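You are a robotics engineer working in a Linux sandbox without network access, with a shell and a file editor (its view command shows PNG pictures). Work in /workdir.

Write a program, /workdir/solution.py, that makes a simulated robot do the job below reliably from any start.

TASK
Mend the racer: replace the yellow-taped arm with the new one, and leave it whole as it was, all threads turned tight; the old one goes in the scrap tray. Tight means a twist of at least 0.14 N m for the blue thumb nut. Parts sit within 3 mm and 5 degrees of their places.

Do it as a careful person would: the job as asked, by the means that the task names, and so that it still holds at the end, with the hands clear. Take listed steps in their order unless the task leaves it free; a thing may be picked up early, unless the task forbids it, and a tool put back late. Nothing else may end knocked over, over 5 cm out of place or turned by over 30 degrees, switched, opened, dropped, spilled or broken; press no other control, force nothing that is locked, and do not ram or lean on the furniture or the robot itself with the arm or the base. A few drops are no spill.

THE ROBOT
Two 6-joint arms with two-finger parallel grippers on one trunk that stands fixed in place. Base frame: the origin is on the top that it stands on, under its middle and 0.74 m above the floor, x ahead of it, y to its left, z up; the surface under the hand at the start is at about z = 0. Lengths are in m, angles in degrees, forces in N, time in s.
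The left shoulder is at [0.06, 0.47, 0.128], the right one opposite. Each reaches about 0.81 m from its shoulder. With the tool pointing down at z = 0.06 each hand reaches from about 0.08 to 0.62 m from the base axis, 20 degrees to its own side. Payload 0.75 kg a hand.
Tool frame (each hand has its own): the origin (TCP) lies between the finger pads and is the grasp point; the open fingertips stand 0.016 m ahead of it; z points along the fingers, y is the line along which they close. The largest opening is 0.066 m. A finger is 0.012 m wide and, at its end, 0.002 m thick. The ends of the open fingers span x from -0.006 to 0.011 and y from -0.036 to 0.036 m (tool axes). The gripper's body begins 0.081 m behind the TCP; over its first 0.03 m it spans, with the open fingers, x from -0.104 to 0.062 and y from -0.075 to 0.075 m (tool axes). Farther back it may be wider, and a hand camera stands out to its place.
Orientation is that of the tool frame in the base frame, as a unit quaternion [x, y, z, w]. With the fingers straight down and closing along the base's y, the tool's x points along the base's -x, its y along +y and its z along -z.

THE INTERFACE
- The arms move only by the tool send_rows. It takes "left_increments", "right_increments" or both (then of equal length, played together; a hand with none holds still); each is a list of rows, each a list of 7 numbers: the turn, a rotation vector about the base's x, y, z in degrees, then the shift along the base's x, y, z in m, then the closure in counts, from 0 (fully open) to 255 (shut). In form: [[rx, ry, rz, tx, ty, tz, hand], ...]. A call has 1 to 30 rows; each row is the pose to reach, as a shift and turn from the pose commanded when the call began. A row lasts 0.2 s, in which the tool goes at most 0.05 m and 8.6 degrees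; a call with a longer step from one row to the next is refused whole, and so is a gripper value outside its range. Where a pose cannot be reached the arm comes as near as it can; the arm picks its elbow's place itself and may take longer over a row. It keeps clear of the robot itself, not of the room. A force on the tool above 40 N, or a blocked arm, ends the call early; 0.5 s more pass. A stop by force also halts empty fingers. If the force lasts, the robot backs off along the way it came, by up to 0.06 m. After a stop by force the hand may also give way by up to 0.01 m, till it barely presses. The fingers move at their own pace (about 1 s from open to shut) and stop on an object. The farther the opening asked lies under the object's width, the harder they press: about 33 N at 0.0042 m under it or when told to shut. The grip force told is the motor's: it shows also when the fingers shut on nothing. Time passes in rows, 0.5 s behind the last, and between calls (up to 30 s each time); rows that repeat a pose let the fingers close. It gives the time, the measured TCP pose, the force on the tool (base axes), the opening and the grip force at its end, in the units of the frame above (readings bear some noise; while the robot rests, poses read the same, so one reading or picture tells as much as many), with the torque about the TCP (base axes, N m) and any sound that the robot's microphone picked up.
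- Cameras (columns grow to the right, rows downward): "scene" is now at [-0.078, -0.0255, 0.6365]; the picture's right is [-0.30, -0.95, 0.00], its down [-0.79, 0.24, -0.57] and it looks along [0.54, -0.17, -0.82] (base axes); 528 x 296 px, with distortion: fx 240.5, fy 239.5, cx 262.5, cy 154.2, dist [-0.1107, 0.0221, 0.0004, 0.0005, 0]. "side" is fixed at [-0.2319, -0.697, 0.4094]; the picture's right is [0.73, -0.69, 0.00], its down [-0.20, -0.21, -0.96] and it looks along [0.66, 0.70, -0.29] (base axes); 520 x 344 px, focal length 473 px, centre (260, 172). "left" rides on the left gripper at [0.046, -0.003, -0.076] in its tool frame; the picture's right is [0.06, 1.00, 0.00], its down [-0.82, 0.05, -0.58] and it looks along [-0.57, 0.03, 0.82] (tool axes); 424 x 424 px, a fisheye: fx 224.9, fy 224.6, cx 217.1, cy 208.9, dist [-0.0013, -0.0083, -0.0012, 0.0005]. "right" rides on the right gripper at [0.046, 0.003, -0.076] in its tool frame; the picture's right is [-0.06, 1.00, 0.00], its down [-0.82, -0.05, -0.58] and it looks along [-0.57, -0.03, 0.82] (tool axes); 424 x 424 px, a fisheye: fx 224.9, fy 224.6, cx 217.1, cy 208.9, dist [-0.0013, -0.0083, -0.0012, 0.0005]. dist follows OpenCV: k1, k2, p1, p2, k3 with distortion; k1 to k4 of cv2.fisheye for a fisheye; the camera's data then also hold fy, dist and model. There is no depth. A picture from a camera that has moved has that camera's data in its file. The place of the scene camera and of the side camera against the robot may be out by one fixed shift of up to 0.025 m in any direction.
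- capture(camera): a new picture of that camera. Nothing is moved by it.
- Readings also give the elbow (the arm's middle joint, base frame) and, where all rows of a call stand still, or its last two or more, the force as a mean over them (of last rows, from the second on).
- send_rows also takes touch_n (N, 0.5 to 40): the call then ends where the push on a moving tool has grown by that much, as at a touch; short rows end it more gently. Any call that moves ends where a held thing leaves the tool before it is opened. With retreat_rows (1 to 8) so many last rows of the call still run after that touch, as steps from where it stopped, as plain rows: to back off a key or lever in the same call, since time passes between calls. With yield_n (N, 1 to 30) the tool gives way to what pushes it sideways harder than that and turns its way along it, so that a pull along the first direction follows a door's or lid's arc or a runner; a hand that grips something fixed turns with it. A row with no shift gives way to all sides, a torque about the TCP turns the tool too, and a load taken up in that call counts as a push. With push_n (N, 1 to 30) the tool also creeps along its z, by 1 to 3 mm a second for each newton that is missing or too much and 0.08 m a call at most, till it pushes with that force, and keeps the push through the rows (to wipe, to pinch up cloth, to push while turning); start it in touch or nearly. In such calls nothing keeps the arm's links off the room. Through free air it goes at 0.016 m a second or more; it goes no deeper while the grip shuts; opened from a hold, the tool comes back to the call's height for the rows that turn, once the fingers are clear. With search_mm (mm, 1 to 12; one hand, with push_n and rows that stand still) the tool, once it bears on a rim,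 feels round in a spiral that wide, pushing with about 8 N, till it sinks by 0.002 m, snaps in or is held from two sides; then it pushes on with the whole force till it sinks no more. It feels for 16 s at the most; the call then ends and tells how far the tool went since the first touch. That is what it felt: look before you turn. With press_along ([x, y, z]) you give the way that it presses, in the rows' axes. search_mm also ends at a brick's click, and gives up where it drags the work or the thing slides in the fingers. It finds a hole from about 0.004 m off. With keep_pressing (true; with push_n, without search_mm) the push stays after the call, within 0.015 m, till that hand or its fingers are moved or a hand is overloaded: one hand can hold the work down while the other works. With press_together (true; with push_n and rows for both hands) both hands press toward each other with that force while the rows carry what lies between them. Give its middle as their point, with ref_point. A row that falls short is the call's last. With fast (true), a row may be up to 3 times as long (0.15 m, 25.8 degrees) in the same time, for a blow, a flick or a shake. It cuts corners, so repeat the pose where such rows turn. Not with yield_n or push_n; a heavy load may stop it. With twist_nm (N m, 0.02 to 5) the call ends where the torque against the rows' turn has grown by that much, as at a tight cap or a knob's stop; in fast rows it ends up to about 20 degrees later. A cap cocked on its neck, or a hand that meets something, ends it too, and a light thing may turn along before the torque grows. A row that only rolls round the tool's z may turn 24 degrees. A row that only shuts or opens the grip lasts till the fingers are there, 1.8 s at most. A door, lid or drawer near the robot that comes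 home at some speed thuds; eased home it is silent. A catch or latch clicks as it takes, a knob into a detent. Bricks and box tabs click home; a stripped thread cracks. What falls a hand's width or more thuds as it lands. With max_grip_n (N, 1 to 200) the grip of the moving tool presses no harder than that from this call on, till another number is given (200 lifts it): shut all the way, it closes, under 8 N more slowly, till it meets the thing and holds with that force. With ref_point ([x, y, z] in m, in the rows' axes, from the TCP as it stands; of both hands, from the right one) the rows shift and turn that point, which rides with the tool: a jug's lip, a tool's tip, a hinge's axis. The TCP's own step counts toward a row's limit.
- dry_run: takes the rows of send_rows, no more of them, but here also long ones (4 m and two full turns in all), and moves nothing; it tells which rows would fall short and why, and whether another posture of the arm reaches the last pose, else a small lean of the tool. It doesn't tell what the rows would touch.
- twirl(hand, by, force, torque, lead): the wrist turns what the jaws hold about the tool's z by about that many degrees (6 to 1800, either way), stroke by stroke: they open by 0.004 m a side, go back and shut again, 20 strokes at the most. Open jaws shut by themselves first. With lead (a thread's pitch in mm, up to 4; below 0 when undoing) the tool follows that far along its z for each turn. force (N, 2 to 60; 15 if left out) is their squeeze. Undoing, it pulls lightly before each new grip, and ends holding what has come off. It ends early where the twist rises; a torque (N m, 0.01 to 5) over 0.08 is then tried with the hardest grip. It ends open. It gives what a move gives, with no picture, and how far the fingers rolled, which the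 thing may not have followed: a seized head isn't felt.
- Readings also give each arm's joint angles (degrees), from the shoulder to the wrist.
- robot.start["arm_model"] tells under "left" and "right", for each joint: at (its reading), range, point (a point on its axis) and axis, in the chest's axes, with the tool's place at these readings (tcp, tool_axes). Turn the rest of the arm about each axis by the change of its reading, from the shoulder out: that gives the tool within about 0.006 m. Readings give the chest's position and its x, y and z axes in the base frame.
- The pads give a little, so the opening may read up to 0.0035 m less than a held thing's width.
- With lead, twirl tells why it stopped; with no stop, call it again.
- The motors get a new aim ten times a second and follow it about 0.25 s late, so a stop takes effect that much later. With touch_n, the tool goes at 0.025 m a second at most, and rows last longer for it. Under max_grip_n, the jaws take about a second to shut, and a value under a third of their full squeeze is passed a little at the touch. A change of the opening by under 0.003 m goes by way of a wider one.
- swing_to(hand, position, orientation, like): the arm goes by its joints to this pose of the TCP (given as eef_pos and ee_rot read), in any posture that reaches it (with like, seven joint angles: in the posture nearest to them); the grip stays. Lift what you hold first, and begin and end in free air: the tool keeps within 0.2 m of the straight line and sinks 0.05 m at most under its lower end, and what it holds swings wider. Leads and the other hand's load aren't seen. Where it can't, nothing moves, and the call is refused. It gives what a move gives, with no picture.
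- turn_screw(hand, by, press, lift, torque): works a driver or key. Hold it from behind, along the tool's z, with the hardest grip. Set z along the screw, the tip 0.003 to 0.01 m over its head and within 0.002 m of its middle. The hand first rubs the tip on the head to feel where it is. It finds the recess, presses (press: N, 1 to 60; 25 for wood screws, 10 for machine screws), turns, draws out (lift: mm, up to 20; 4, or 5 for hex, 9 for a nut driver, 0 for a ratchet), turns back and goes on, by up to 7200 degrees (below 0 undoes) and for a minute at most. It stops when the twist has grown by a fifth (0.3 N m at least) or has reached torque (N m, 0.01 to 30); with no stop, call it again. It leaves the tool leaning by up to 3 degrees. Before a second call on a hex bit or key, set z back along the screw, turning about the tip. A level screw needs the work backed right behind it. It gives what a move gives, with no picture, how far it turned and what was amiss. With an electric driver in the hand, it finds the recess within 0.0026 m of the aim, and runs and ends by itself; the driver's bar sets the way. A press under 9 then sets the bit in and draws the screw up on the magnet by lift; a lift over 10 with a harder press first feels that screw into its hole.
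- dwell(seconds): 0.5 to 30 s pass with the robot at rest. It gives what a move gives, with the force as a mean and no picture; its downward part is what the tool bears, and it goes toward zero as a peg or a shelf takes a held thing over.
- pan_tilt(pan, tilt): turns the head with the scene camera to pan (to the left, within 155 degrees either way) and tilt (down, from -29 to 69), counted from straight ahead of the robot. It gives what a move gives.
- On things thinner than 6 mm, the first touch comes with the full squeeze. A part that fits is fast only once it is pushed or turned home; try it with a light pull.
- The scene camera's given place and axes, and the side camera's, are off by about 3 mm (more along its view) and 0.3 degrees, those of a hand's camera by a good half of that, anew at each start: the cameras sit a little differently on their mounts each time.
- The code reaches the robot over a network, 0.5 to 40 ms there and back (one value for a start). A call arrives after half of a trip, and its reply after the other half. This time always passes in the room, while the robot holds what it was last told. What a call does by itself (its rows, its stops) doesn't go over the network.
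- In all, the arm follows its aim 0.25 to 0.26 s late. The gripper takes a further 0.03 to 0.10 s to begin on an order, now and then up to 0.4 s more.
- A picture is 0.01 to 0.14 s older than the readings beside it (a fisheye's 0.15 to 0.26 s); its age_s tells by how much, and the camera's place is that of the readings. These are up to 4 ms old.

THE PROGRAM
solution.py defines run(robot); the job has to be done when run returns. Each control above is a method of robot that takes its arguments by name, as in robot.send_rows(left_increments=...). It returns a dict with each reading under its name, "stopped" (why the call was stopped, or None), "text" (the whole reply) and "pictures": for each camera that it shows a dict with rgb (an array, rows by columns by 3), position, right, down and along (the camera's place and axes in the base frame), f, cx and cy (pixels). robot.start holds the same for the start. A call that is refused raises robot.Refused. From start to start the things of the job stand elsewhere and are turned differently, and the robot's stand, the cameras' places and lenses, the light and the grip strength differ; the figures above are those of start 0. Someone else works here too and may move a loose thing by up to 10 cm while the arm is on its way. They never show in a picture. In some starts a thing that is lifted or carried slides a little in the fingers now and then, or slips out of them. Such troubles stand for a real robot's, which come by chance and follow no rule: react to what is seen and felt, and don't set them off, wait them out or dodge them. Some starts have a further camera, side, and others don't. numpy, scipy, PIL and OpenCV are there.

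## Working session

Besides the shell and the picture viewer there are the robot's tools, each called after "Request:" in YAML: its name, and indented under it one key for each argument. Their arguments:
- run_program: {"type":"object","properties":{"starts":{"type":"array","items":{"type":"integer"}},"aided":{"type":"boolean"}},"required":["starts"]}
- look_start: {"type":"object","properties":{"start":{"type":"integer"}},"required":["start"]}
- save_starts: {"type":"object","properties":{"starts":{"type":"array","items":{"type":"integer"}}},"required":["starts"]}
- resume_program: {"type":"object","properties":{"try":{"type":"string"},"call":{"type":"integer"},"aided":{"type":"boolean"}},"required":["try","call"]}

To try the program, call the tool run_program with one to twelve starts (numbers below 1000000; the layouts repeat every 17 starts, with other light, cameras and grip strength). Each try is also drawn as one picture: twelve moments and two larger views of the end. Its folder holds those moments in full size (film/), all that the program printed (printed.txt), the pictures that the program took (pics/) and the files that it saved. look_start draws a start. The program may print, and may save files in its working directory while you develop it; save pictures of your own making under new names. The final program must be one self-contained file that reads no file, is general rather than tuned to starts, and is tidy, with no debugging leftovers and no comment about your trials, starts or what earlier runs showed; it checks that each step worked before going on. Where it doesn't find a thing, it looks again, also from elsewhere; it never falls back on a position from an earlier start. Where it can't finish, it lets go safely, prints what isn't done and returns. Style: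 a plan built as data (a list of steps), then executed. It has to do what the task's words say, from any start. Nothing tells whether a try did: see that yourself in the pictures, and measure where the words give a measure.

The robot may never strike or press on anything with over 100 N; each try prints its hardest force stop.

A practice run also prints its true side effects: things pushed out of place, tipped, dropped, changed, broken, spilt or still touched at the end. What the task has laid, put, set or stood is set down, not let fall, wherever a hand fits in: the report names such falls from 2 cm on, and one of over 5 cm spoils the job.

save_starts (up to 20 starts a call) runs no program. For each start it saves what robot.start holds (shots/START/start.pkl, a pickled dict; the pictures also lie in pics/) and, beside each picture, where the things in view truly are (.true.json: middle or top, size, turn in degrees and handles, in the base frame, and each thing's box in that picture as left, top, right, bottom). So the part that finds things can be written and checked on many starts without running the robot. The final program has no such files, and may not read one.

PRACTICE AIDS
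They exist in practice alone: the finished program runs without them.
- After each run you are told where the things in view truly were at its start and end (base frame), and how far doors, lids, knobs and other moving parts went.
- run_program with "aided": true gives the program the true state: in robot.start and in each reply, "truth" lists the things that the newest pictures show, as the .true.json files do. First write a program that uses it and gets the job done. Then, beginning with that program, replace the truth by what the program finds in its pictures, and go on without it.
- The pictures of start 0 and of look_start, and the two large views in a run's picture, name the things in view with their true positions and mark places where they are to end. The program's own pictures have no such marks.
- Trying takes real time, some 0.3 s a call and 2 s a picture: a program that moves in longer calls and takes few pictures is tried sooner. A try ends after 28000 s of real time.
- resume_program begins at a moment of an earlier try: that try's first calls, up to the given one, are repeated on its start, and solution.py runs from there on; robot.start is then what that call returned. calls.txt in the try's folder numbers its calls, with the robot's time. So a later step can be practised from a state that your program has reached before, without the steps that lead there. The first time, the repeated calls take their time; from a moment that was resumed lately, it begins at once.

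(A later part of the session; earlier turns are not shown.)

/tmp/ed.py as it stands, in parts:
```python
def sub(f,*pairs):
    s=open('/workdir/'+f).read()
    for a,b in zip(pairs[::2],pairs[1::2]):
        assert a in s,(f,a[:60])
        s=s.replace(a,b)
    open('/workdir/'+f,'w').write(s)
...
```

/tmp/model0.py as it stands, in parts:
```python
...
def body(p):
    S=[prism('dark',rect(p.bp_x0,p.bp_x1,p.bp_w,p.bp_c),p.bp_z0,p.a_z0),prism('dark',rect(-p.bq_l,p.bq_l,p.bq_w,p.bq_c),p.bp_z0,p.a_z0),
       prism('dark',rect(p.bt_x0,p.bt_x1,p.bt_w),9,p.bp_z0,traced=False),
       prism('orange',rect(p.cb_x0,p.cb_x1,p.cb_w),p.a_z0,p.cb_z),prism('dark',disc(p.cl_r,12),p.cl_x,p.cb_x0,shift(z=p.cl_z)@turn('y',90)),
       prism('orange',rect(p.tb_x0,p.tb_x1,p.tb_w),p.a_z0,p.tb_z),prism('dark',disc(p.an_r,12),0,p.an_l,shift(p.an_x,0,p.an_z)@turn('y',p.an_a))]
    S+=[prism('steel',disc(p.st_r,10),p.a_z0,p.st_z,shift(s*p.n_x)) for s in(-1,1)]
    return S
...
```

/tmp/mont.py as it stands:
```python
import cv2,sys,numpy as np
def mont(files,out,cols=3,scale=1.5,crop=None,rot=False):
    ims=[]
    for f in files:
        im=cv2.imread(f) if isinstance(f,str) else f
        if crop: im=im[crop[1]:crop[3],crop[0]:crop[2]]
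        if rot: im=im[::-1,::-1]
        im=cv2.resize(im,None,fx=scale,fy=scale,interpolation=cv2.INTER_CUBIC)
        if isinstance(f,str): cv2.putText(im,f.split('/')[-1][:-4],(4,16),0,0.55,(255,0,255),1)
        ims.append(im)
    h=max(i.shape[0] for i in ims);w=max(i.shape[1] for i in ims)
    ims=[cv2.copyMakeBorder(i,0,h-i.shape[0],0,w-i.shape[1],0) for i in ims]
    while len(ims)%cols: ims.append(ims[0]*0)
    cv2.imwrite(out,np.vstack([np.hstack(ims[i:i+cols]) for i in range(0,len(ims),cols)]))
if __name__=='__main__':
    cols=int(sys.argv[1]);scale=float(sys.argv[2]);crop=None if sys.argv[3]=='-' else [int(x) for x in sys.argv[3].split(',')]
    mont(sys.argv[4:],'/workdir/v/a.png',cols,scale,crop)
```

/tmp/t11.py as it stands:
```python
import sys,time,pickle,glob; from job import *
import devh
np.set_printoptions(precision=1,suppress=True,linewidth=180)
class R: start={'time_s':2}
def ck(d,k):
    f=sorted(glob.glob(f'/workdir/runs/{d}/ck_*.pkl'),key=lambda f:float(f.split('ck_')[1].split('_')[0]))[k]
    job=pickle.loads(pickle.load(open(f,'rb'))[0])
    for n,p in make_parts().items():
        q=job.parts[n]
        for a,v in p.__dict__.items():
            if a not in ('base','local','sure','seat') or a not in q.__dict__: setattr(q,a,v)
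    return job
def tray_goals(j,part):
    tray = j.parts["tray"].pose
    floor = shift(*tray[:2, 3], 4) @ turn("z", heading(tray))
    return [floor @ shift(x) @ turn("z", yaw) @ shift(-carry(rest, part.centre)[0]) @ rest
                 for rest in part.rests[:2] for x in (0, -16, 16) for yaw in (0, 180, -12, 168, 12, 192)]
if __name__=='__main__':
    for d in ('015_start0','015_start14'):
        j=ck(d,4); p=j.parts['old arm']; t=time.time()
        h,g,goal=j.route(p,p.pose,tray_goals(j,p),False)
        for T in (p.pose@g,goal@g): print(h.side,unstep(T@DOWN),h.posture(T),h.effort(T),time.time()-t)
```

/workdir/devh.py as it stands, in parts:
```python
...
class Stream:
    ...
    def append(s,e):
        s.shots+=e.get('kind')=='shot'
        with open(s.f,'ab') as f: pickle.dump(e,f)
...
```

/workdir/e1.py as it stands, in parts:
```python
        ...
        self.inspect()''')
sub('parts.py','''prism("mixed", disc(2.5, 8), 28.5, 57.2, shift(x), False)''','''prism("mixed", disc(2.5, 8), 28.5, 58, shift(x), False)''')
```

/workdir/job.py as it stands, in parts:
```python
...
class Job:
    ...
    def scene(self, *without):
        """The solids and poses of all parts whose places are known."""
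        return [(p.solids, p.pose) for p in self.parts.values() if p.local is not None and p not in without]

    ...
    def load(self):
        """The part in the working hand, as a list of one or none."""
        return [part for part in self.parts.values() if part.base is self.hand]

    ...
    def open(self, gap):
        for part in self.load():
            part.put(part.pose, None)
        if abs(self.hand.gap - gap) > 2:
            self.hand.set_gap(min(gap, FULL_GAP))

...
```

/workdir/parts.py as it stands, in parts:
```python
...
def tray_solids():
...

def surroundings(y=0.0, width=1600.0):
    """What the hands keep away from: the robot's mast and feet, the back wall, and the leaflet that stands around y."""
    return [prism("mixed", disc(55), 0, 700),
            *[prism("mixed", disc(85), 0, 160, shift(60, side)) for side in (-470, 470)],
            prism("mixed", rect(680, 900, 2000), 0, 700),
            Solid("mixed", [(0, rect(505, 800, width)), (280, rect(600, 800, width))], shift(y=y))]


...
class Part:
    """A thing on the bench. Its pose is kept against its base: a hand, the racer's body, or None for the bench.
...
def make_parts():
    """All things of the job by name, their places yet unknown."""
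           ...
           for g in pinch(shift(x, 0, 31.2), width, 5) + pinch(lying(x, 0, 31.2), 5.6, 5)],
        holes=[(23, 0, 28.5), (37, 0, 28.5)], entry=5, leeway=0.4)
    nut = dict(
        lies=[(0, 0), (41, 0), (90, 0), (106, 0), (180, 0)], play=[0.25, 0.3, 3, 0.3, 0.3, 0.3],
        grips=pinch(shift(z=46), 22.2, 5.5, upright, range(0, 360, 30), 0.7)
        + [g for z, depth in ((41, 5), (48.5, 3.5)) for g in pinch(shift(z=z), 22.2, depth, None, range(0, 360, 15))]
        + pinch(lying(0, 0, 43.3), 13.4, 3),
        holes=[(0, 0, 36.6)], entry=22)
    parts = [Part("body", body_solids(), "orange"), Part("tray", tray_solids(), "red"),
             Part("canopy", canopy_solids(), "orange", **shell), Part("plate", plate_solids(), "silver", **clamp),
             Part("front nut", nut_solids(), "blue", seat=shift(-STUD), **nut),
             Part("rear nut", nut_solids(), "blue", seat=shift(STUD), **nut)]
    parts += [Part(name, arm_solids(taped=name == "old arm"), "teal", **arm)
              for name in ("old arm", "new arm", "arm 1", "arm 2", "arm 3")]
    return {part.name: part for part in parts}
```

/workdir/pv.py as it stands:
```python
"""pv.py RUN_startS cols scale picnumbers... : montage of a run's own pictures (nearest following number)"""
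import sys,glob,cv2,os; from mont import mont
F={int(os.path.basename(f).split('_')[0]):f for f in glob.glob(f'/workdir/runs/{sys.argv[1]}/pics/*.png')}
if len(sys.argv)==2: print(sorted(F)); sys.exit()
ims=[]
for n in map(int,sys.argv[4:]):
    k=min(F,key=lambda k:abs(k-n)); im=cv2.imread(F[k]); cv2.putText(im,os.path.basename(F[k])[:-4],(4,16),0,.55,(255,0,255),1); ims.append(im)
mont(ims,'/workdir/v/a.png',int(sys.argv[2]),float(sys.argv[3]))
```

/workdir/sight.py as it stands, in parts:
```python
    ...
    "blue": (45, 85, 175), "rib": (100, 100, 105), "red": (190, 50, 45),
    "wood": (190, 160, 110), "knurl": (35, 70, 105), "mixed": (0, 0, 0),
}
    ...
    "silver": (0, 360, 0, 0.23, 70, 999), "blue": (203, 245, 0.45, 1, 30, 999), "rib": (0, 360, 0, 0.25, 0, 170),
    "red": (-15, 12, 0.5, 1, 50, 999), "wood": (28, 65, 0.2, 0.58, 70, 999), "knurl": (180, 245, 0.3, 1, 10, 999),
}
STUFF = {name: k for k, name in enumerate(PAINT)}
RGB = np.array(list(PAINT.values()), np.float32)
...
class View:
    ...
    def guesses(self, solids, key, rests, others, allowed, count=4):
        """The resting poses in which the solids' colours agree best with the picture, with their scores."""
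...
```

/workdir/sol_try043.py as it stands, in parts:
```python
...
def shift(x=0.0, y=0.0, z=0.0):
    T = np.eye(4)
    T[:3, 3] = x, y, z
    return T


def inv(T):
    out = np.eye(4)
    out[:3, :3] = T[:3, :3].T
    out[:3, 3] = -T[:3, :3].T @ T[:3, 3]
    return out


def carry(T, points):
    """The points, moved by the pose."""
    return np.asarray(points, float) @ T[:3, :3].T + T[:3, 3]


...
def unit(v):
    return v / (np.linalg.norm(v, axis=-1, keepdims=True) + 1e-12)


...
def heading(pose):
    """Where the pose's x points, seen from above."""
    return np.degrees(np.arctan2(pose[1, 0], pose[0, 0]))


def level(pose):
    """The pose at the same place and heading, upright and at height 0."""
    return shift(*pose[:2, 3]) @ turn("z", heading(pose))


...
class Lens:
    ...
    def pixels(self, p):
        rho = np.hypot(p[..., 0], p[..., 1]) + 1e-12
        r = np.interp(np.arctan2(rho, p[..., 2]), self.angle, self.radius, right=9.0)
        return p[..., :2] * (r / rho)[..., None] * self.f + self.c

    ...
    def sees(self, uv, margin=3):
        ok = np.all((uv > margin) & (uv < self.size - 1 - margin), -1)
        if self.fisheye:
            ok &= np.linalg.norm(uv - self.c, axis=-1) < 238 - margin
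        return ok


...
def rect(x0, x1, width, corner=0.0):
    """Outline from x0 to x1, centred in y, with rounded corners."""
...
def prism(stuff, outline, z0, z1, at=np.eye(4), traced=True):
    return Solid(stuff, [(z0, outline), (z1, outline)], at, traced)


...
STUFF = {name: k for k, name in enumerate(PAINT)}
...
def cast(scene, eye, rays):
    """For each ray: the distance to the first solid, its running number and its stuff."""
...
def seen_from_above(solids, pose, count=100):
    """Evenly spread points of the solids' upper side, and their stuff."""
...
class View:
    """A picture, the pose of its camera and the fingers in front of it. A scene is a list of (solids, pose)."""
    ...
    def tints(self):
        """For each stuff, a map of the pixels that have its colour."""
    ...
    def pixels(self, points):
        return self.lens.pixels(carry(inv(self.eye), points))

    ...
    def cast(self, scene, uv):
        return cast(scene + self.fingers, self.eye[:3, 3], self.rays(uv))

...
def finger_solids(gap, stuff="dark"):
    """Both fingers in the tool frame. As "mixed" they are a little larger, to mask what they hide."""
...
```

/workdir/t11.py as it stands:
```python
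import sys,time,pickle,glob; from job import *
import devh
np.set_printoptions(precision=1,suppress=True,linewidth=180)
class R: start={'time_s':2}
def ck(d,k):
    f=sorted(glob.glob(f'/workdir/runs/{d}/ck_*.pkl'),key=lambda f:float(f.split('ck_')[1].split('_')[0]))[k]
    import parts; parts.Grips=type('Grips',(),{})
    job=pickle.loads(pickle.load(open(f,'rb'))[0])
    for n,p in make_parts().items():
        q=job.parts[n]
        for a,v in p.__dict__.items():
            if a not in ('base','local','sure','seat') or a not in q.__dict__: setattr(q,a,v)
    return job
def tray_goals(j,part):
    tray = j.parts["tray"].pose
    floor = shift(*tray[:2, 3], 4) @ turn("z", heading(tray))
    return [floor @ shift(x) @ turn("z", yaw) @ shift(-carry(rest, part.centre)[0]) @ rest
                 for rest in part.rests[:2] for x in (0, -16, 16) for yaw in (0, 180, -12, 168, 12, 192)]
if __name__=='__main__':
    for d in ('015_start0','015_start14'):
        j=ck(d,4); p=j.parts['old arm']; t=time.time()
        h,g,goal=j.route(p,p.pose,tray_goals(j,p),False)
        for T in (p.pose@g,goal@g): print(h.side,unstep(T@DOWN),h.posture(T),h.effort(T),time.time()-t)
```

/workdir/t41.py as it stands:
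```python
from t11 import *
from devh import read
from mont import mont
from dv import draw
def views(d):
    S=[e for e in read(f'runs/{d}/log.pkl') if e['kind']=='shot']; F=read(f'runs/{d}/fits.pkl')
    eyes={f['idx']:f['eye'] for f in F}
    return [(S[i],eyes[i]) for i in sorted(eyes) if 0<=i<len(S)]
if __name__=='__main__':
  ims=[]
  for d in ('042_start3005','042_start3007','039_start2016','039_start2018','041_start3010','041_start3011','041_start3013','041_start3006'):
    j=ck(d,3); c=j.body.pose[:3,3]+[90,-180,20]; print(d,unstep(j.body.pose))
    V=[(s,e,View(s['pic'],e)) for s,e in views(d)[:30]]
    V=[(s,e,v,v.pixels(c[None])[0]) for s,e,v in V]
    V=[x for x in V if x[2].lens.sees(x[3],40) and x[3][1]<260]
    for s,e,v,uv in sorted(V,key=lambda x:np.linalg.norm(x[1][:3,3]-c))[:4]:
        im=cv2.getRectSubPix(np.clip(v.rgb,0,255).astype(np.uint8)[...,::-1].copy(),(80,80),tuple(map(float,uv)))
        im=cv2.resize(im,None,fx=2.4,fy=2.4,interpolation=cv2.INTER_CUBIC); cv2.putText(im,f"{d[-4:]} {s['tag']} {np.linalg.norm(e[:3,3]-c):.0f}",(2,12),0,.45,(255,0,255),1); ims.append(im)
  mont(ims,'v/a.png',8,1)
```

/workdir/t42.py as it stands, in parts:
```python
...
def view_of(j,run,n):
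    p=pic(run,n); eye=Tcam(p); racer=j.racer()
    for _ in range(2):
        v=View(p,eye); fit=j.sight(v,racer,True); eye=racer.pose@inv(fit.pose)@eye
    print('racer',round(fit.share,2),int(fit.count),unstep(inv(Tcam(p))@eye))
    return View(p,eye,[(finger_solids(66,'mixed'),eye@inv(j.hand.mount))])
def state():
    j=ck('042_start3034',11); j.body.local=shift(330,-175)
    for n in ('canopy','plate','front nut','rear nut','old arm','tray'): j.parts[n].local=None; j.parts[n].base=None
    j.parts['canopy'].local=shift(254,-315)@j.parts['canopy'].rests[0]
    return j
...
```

View /workdir/v/a.png

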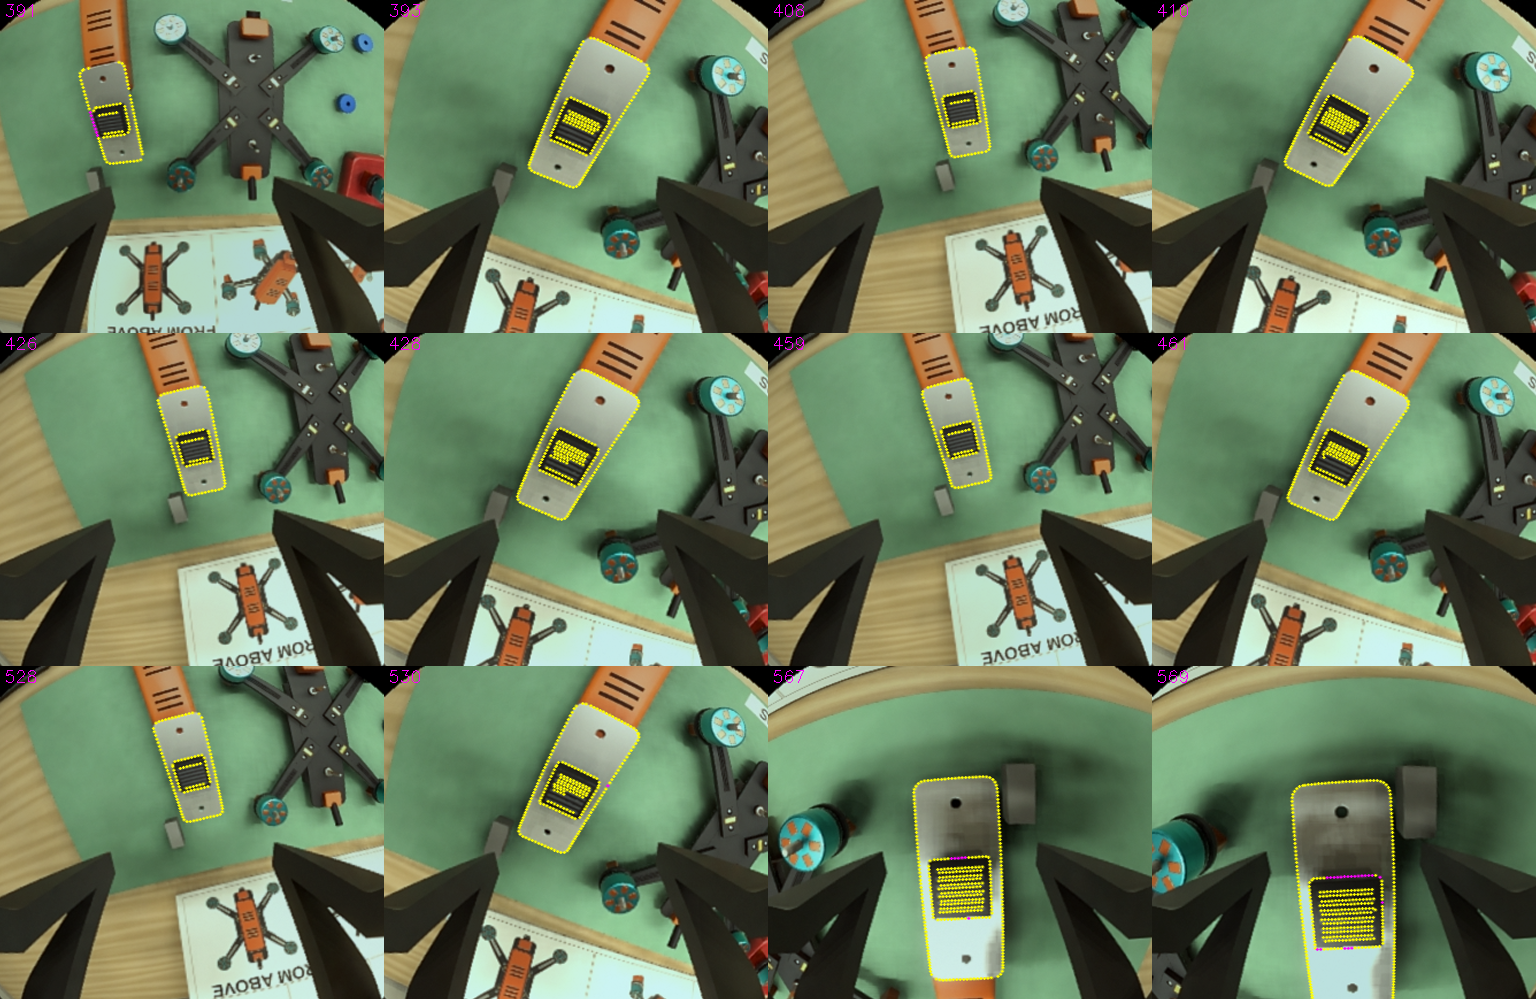

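```bash
cd /workdir && python3 pv.py 043_start4020 5 0.72 63 223 230 234 240 244 246 251 255 260 265 268 277 304 320
```

```text
(no output)
```

View /workdir/v/a.png

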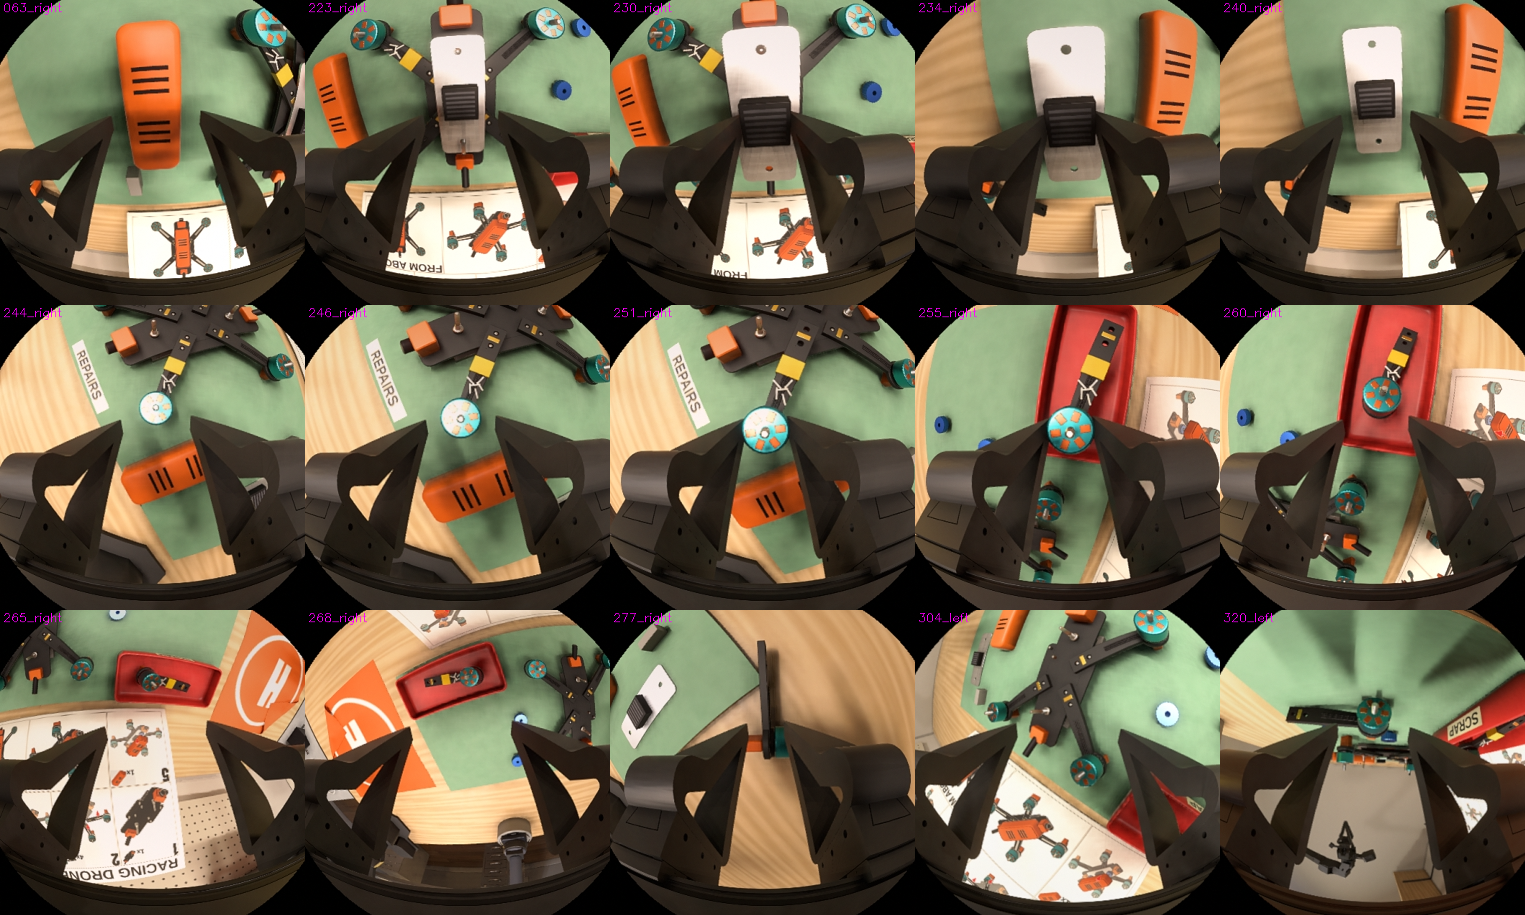

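```bash
cd /workdir && cat > t45.py <<'E'
"""share of ground colour where a loose part should be, over logged runs"""
from t41 import *
import job as J, os
J.trace=lambda *a,**k: None
def cks(d):
    out=[]
    for f in sorted(glob.glob(f'/workdir/runs/{d}/ck_*.pkl'),key=lambda f:float(f.split('ck_')[1].split('_')[0])):
        s,n,k=pickle.load(open(f,'rb')); out.append((n,k))
    return out
def shares(j,view,part):
    points=part.tops
    P=carry(part.pose,points); uv=view.pixels(P)
    ok=view.lens.sees(uv,10)&(view.cast(j.scene(part),uv)[0]>np.linalg.norm(P-view.eye[:3,3],axis=1))
    u,v=np.round(uv[ok]).astype(int).T
    t=view.T
    return ok.mean(),(t[STUFF['ground']])[v,u].mean() if ok.any() else 0,(t[STUFF['wood']])[v,u].mean() if ok.any() else 0,np.linalg.norm(part.place-view.eye[:3,3]),unit(part.place-view.eye[:3,3])[2]
if __name__=='__main__':
  out=[]
  for d in sys.argv[1:]:
    d=os.path.basename(d); C=cks(d); V=views(d)
    for i in range(1,len(C)-1):
        a,b=ck(d,i),ck(d,i+1)
        same=[n for n,p in a.parts.items() if n!='body' and p.local is not None and p.base is None and p.sure and b.parts[n].base is None and np.allclose(p.local,b.parts[n].local)]
        for n in same: a.parts[n].tops=carry(inv(a.parts[n].pose),seen_from_above(a.parts[n].solids,a.parts[n].pose)[0])
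        for s,e in V:
            n0=int(s['tag'][1:])
            if not C[i][0]<n0<=C[i+1][0] or not same: continue
            h=a.hands[s['cam']=='left']; gap=1000*s['o'][s['cam']+'_finger_gap']
            if not (h.calibrated): continue
            v=View(s['pic'],e,[(finger_solids(gap,'mixed'),e@inv(h.mount))]); v.T=v.tints()
            for n in same: out.append((d,C[i+1][1],n0,n,s['o'][s['cam']+'_grip_force'],*shares(a,v,a.parts[n])))
  pickle.dump(out,open(f'gone_{os.getpid()}.pkl','wb'))
E
rm -f gone_*.pkl; time (python3 t45.py runs/04[12]_* & python3 t45.py runs/039_* runs/038_*; wait)
python3 - <<'E'
import pickle,glob,numpy as np,collections
O=[o for f in glob.glob('/workdir/gone_*.pkl') for o in pickle.load(open(f,'rb'))]
O=[o for o in O if o[5]>.6]
print(len(O))
G=collections.defaultdict(list)
for o in O: G[o[3].split()[-1]].append(o[6])
for k,v in G.items(): print(k,len(v),np.histogram(v,np.arange(0,1.11,.1))[0])
G=collections.defaultdict(list)
for o in O:
    if o[6]>.3: G[o[0],o[3]].append(f'{o[2]}:{o[6]:.2f}/{o[8]:.0f}/{o[9]:.1f}')
for k,v in sorted(G.items()): print(k,len(v),' '.join(v[:7]))
E
```

```text
2276
tray 233 [232   0   1   0   0   0   0   0   0   0   0]
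nut 997 [968   8   9   0   0   2   0   0  10   0   0]
canopy 570 [544   1   2   1   0   2  19   1   0   0   0]
arm 414 [192 165  45  11   1   0   0   0   0   0   0]
plate 62 [51 11  0  0  0  0  0  0  0  0  0]
('038_start2013', 'new arm') 1 78:0.36/306/-0.3
('038_start2014', 'canopy') 23 334:0.60/158/-0.9 336:0.62/152/-0.8 338:0.61/146/-0.8 340:0.62/160/-0.9 342:0.61/152/-0.8 344:0.62/152/-0.8 346:0.60/152/-0.8
('039_start2016', 'old arm') 6 340:0.32/369/-0.3 382:0.32/370/-0.3 391:0.35/345/-0.3 427:0.31/369/-0.3 450:0.30/344/-0.3 458:0.42/368/-0.3
('042_start3005', 'new arm') 3 147:0.31/293/-0.4 163:0.35/294/-0.4 188:0.36/295/-0.4
('042_start3007', 'front nut') 12 351:0.57/268/-1.0 355:0.53/277/-1.0 373:0.86/177/-0.9 375:0.86/171/-0.8 377:0.86/171/-0.9 379:0.86/171/-0.9 381:0.86/164/-0.8
('042_start3007', 'new arm') 2 176:0.36/311/-0.3 182:0.33/312/-0.3
real	6m10.244s
user	10m15.802s
sys	0m5.666s
```

```bash
cd /workdir && cat > t46.py <<'E'
from t42 import *
j=state(); ims=[]
B=[prism('dark',rect(-15,15,14),9,28)]
for run,n,y0 in (('043_start4020',391,-175),('043_start4020',408,-175),('043_start4020',426,-175),('043_start4020',528,-175)):
    v=view_of(j,run,n); pose=shift(420,y0-180)
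    c=v.pixels(carry(pose,[(0,0,20)]))[0]; s=7
    im=cv2.resize(np.clip(v.rgb,0,255).astype(np.uint8)[...,::-1].copy(),None,fx=s,fy=s,interpolation=cv2.INTER_CUBIC)
    for a,b in B[0].edges[:,:2]:
        uv=(v.pixels(carry(pose,[a,b]))+.5)*s-.5; cv2.line(im,tuple(uv[0].astype(int)),tuple(uv[1].astype(int)),(0,255,255),1)
    ims.append(cv2.getRectSubPix(im,(380,380),tuple(map(float,c*s))))
    top=v.pixels(carry(pose,[(0,0,28)]))[0]; print(v.rgb[int(top[1])-1:int(top[1])+2,int(top[0])-1:int(top[0])+2].mean((0,1)))
mont(ims,'v/a.png',4,1)
E
python3 t46.py
```

```text
racer 0.76 327 [ 3.94 -0.77 -2.71 -0.14  0.11  2.29]
[ 88.4  100.63  80.39]
racer 0.74 232 [ 4.5   1.19 -2.51  0.23 -0.17  2.11]
[92.33 98.32 81.54]
racer 0.73 226 [ 4.37  0.87 -3.12  0.13 -0.2   2.15]
[ 99.96 105.35  88.66]
racer 0.78 227 [ 4.89  1.68 -2.36  0.35 -0.22  2.04]
[100.8  111.86  92.  ]
```

View /workdir/v/a.png

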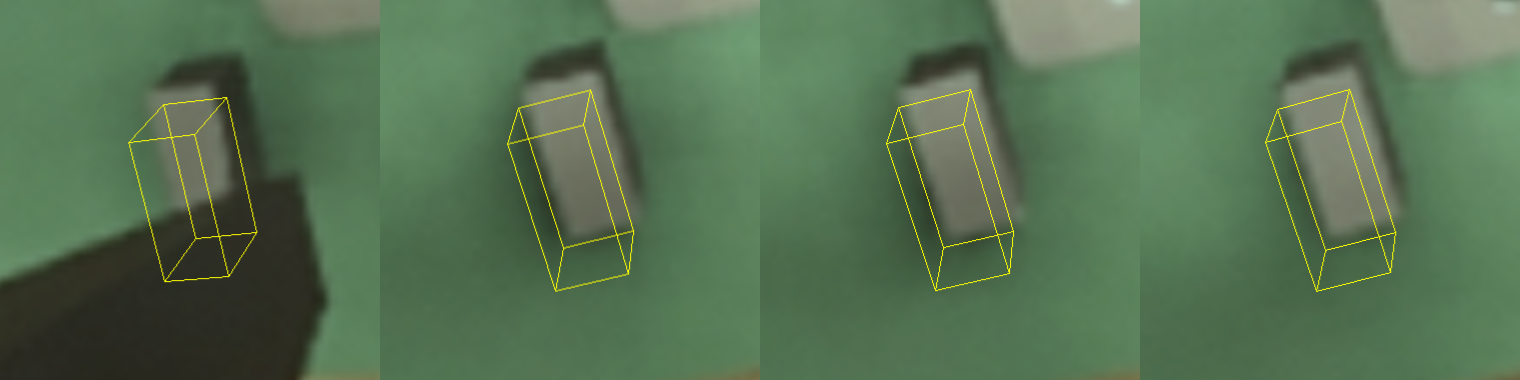

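```bash
cd /workdir && cat ed.py && python3 - <<'E'
from ed import sub
sub('sight.py','''"wood": (190, 160, 110), "knurl": (35, 70, 105), "mixed": (0, 0, 0),''','''"wood": (190, 160, 110), "knurl": (35, 70, 105), "grey": (120, 122, 108), "mixed": (0, 0, 0),''')
sub('sight.py','''"knurl": (180, 245, 0.3, 1, 10, 999),
''','''"knurl": (180, 245, 0.3, 1, 10, 999),
    "grey": (-60, 110, 0, 0.24, 85, 210),
''')
sub('parts.py','''def surroundings(''','''def block_solids():
    return [prism("mixed", rect(-16, 16, 14), 9, 28.4, traced=False), prism("grey", rect(-16, 16, 14), 28.4, 28.5)]


def surroundings(''')
sub('parts.py','''Part("tray", tray_solids(), "red"),
''','''Part("tray", tray_solids(), "red"),
             Part("block", block_solids(), "grey"),
''')
E
cat > t47.py <<'E'
from t45 import *
import t11
def ck2(d,k):
    f=sorted(glob.glob(f'/workdir/runs/{d}/ck_*.pkl'),key=lambda f:float(f.split('ck_')[1].split('_')[0]))[k]
    return pickle.loads(pickle.load(open(f,'rb'))[0])
B=make_parts()['block']
for d in sys.argv[1:]:
    d=os.path.basename(d)
    try: C=cks(d); j=ck2(d,2); V=views(d)
    except Exception as e: print(d,'skip',repr(e)[:40]); continue
    c=carry(level(j.body.pose),(82,-175,28))
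    for s,e in V:
        n0=int(s['tag'][1:])
        if not C[1][0]<n0<=C[2][0]: continue
        h=j.hands[s['cam']=='left']
        v=View(s['pic'],e,[(finger_solids(66,'mixed'),e@inv(h.mount))])
        if not (v.lens.sees(v.pixels(c[None]),20)[0] and v.cast([],v.pixels(c[None]))[0][0]==np.inf and unit(c-e[:3,3])[2]<-.8): continue
        t=time.time()
        def allowed(P): return np.linalg.norm(P[:,:2]-c[:2],axis=1)<120
        G=v.guesses(B.solids,'grey',B.rests,j.scene(),allowed,3)
        print(d,int(d.split('start')[1])%17,n0,round(np.linalg.norm(c-e[:3,3])),[(round(float(sc),2),*np.round(carry(p,(0,0,28))-c)[:2].tolist(),round(heading(p))%180) for sc,p in G],round(time.time()-t,1),flush=True)
E
(python3 t47.py runs/04[12]_* runs/036_* > o1.txt & python3 t47.py runs/039_* runs/038_* > o2.txt; wait); cat o1.txt o2.txt
```

```text
def sub(f,*pairs):
    s=open('/workdir/'+f).read()
    for a,b in zip(pairs[::2],pairs[1::2]):
        assert a in s,(f,a[:60])
        s=s.replace(a,b)
    open('/workdir/'+f,'w').write(s)
def block(f,start,end,new):
    s=open('/workdir/'+f).read(); a=s.index(start); b=s.index(end,a+1) if end else len(s)
    open('/workdir/'+f,'w').write(s[:a]+new+s[b:])
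041_start3006 14 31 265 [(0.77, -3.0, 0.0, 0), (0.96, 101.0, 33.0, 110), (0.93, 98.0, 31.0, 100)] 0.5
041_start3006 14 33 182 [(0.73, -5.0, -3.0, 10), (0.7, -3.0, -4.0, 10), (1.0, 97.0, 29.0, 100)] 0.5
041_start3008 16 34 267 [(0.79, -4.0, -1.0, 0), (0.91, 89.0, 41.0, 100), (0.71, -6.0, -4.0, 10)] 0.5
041_start3008 16 36 217 [(0.87, -6.0, -4.0, 10), (0.85, -4.0, -1.0, 0), (0.6, -4.0, -5.0, 40)] 0.6
041_start3010 1 31 322 [(0.82, 80.0, 35.0, 90), (0.78, 80.0, 33.0, 70), (0.73, 81.0, 37.0, 110)] 0.4
041_start3010 1 33 266 [(0.99, 88.0, -77.0, 90), (0.97, 92.0, 23.0, 90), (0.98, 89.0, -75.0, 100)] 0.5
041_start3010 1 35 179 [(0.99, 88.0, -5.0, 90), (1.0, 88.0, -3.0, 90), (1.0, 97.0, -10.0, 170)] 0.4
041_start3011 2 33 264 [(0.79, -0.0, -1.0, 0), (0.76, -2.0, -4.0, 170), (0.58, 2.0, -9.0, 130)] 0.4
041_start3011 2 36 177 [(0.99, 102.0, -20.0, 0), (0.97, 104.0, -21.0, 0), (0.97, 93.0, 45.0, 90)] 0.5
041_start3013 4 31 264 [(1.0, 77.0, -12.0, 90), (1.0, 80.0, -14.0, 100), (0.97, 82.0, -16.0, 130)] 0.6
041_start3013 4 33 175 [(0.81, 76.0, 2.0, 100), (0.79, 82.0, -3.0, 170), (0.73, 73.0, 0.0, 80)] 0.4
041_start3017 8 31 263 [(1.0, 81.0, -1.0, 90), (1.0, 84.0, 1.0, 110), (1.0, 85.0, -7.0, 70)] 0.6
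042_start3005 13 31 319 [(0.78, -5.0, -0.0, 0), (0.69, -7.0, -4.0, 0), (0.87, 79.0, 41.0, 100)] 0.5
042_start3005 13 33 263 [(0.76, -1.0, -0.0, 0), (0.68, -3.0, 0.0, 0), (0.86, 101.0, 32.0, 0)] 0.4
042_start3007 15 31 324 [(0.78, -7.0, -2.0, 0), (0.89, 72.0, 23.0, 90), (0.7, -5.0, -3.0, 0)] 0.5
042_start3007 15 33 268 [(0.72, -3.0, -2.0, 0), (0.65, -1.0, 1.0, 0), (0.3, -5.0, 1.0, 40)] 0.4
042_start3016 7 33 267 [(0.86, -4.0, -0.0, 10), (0.84, -3.0, -1.0, 0), (0.94, 94.0, 36.0, 100)] 0.4
042_start3034 8 31 266 [(1.0, 81.0, -2.0, 90), (1.0, 84.0, -0.0, 110), (0.83, -1.0, -1.0, 0)] 0.6
042_start3034 8 34 266 [(0.84, -1.0, -2.0, 10), (0.82, -3.0, -1.0, 0), (0.92, 84.0, -12.0, 100)] 0.5
042_start3034 8 37 260 [(0.81, -1.0, -1.0, 0), (0.79, -3.0, -1.0, 0), (0.63, 80.0, 88.0, 100)] 0.3
036_start0 0 29 321 [(0.77, -5.0, -2.0, 0), (0.73, -3.0, 2.0, 0), (0.89, 86.0, 35.0, 100)] 0.5
036_start0 0 31 265 [(1.0, 94.0, -17.0, 100), (1.0, 94.0, 13.0, 80), (1.0, 94.0, 15.0, 80)] 0.5
036_start0 0 33 196 [(1.0, 90.0, -29.0, 100), (0.99, 86.0, -27.0, 90), (0.99, 95.0, -37.0, 10)] 0.6
036_start10 10 30 266 [(1.0, 71.0, 11.0, 90), (1.0, 71.0, 8.0, 90), (0.99, 79.0, 6.0, 120)] 0.6
036_start3 3 31 324 [(0.78, -5.0, 0.0, 0), (0.71, -3.0, -0.0, 0), (0.85, 73.0, 49.0, 100)] 0.5
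036_start3 3 33 268 [(1.0, 85.0, -3.0, 100), (1.0, 86.0, -1.0, 80), (1.0, 90.0, -3.0, 60)] 0.5
036_start3 3 35 205 [(0.97, 77.0, -11.0, 100), (0.92, 78.0, -9.0, 100), (0.66, -3.0, -5.0, 20)] 0.5
036_start4 4 31 265 [(1.0, 78.0, -12.0, 100), (1.0, 79.0, -14.0, 80), (1.0, 79.0, 22.0, 80)] 0.7
036_start4 4 33 175 [(0.95, 75.0, 10.0, 80), (0.92, 75.0, 13.0, 90), (0.79, 80.0, 11.0, 120)] 0.6
039_start2005 16 33 266 [(0.8, -4.0, -1.0, 0), (0.69, -6.0, -0.0, 0), (0.85, 92.0, 40.0, 110)] 0.5
039_start2005 16 35 217 [(0.85, -6.0, -4.0, 10), (0.85, -4.0, -1.0, 0), (0.9, 80.0, 36.0, 100)] 0.5
039_start2006 0 29 321 [(0.71, -5.0, -2.0, 0), (0.72, -3.0, 2.0, 0), (0.85, 82.0, 25.0, 80)] 0.6
039_start2006 0 31 267 [(1.0, 94.0, -17.0, 90), (1.0, 94.0, 9.0, 90), (1.0, 94.0, -1.0, 90)] 0.5
039_start2006 0 33 199 [(0.74, -5.0, -2.0, 0), (0.71, -3.0, -2.0, 0), (0.9, 89.0, -29.0, 100)] 0.6
039_start2008 2 33 267 [(0.85, -3.0, -1.0, 0), (1.0, 91.0, 6.0, 90), (1.0, 90.0, 20.0, 90)] 0.6
039_start2008 2 36 180 [(1.0, 103.0, -20.0, 0), (1.0, 105.0, -17.0, 170), (0.89, 101.0, -17.0, 30)] 0.5
039_start2008 2 38 182 [(1.0, 98.0, -12.0, 100), (1.0, 98.0, -10.0, 70), (1.0, 105.0, -17.0, 170)] 0.6
039_start2010 4 31 264 [(1.0, 77.0, -13.0, 90), (1.0, 77.0, -11.0, 90), (0.99, 77.0, 11.0, 90)] 0.7
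039_start2010 4 33 174 [(1.0, 77.0, 11.0, 90), (0.96, 77.0, 9.0, 90), (0.91, 86.0, -2.0, 0)] 0.5
039_start2016 10 32 266 [(1.0, 71.0, 9.0, 90), (1.0, 71.0, 11.0, 90), (0.99, 78.0, 5.0, 140)] 0.5
039_start2018 12 31 321 [(0.92, 68.0, 26.0, 90), (0.7, -6.0, -3.0, 10), (0.86, 69.0, 27.0, 90)] 0.4
039_start2018 12 33 265 [(1.0, 80.0, -5.0, 70), (1.0, 81.0, -6.0, 70), (1.0, 77.0, -37.0, 90)] 0.7
039_start2020 14 31 265 [(0.8, -3.0, -0.0, 0), (0.74, -5.0, 0.0, 0), (0.86, 98.0, 33.0, 100)] 0.5
039_start2020 14 33 183 [(0.79, -5.0, -4.0, 10), (0.77, -3.0, -0.0, 10), (1.0, 98.0, 29.0, 100)] 0.4
039_start2030 7 31 272 [(0.81, -3.0, -0.0, 0), (0.75, -5.0, 0.0, 0), (0.83, 94.0, 37.0, 100)] 0.4
038_start2000 11 31 267 [(0.8, -3.0, -1.0, 0), (1.0, 98.0, -20.0, 100), (1.0, 99.0, -22.0, 100)] 0.7
038_start2000 11 33 201 [(0.79, -5.0, -4.0, 20), (1.0, 91.0, -70.0, 90), (1.0, 94.0, -72.0, 90)] 0.7
038_start2003 14 31 267 [(0.78, -5.0, -2.0, 0), (0.97, 101.0, 30.0, 100), (0.93, 102.0, 29.0, 110)] 0.4
038_start2003 14 33 188 [(0.77, -5.0, -2.0, 0), (0.77, -3.0, -3.0, 10), (1.0, 98.0, 27.0, 90)] 0.4
038_start2007 1 33 269 [(0.96, 91.0, 20.0, 90), (0.93, 92.0, 22.0, 90), (0.81, 95.0, 18.0, 50)] 0.4
038_start2007 1 35 182 [(0.86, 84.0, -86.0, 90), (0.82, 83.0, -84.0, 90), (0.51, -1.0, -6.0, 50)] 0.4
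038_start2013 7 31 265 [(0.79, -4.0, -1.0, 10), (0.73, -2.0, 2.0, 0), (0.86, 95.0, 35.0, 100)] 0.4
038_start2014 8 31 266 [(1.0, 81.0, -2.0, 90), (1.0, 84.0, 0.0, 100), (1.0, 88.0, -8.0, 130)] 0.5
038_start2014 8 34 266 [(1.0, 84.0, -12.0, 100), (1.0, 84.0, 0.0, 90), (0.99, 85.0, -10.0, 100)] 0.5
038_start2014 8 37 258 [(0.75, -1.0, -1.0, 0), (0.71, -3.0, -4.0, 10), (0.78, 80.0, 88.0, 90)] 0.3
038_start2015 9 29 319 [(0.93, 66.0, 26.0, 80), (0.92, 65.0, 20.0, 90), (0.93, 65.0, 40.0, 90)] 0.5
038_start2015 9 31 264 [(1.0, 77.0, -24.0, 90), (1.0, 78.0, -22.0, 90), (0.99, 78.0, 10.0, 80)] 0.6
038_start2015 9 34 264 [(1.0, 81.0, -28.0, 100), (1.0, 81.0, -26.0, 70), (1.0, 86.0, -28.0, 60)] 0.6
038_start2015 9 37 257 [(0.7, -5.0, -1.0, 170), (0.67, -3.0, 3.0, 0), (0.59, -2.0, 0.0, 30)] 0.2
038_start2015 9 40 275 [(1.0, 74.0, -22.0, 90), (1.0, 77.0, -24.0, 100), (1.0, 78.0, 8.0, 70)] 0.7
038_start2015 9 42 255 [(0.96, 82.0, -22.0, 90), (0.96, 85.0, -28.0, 100), (0.91, 82.0, 10.0, 80)] 0.5
038_start2015 9 44 315 [(0.98, 74.0, 46.0, 90), (0.99, 73.0, 36.0, 90), (0.99, 74.0, 22.0, 90)] 0.7
038_start2015 9 48 300 [(0.73, 3.0, 8.0, 20), (0.66, 86.0, 84.0, 80), (0.65, 82.0, 86.0, 80)] 0.3
```

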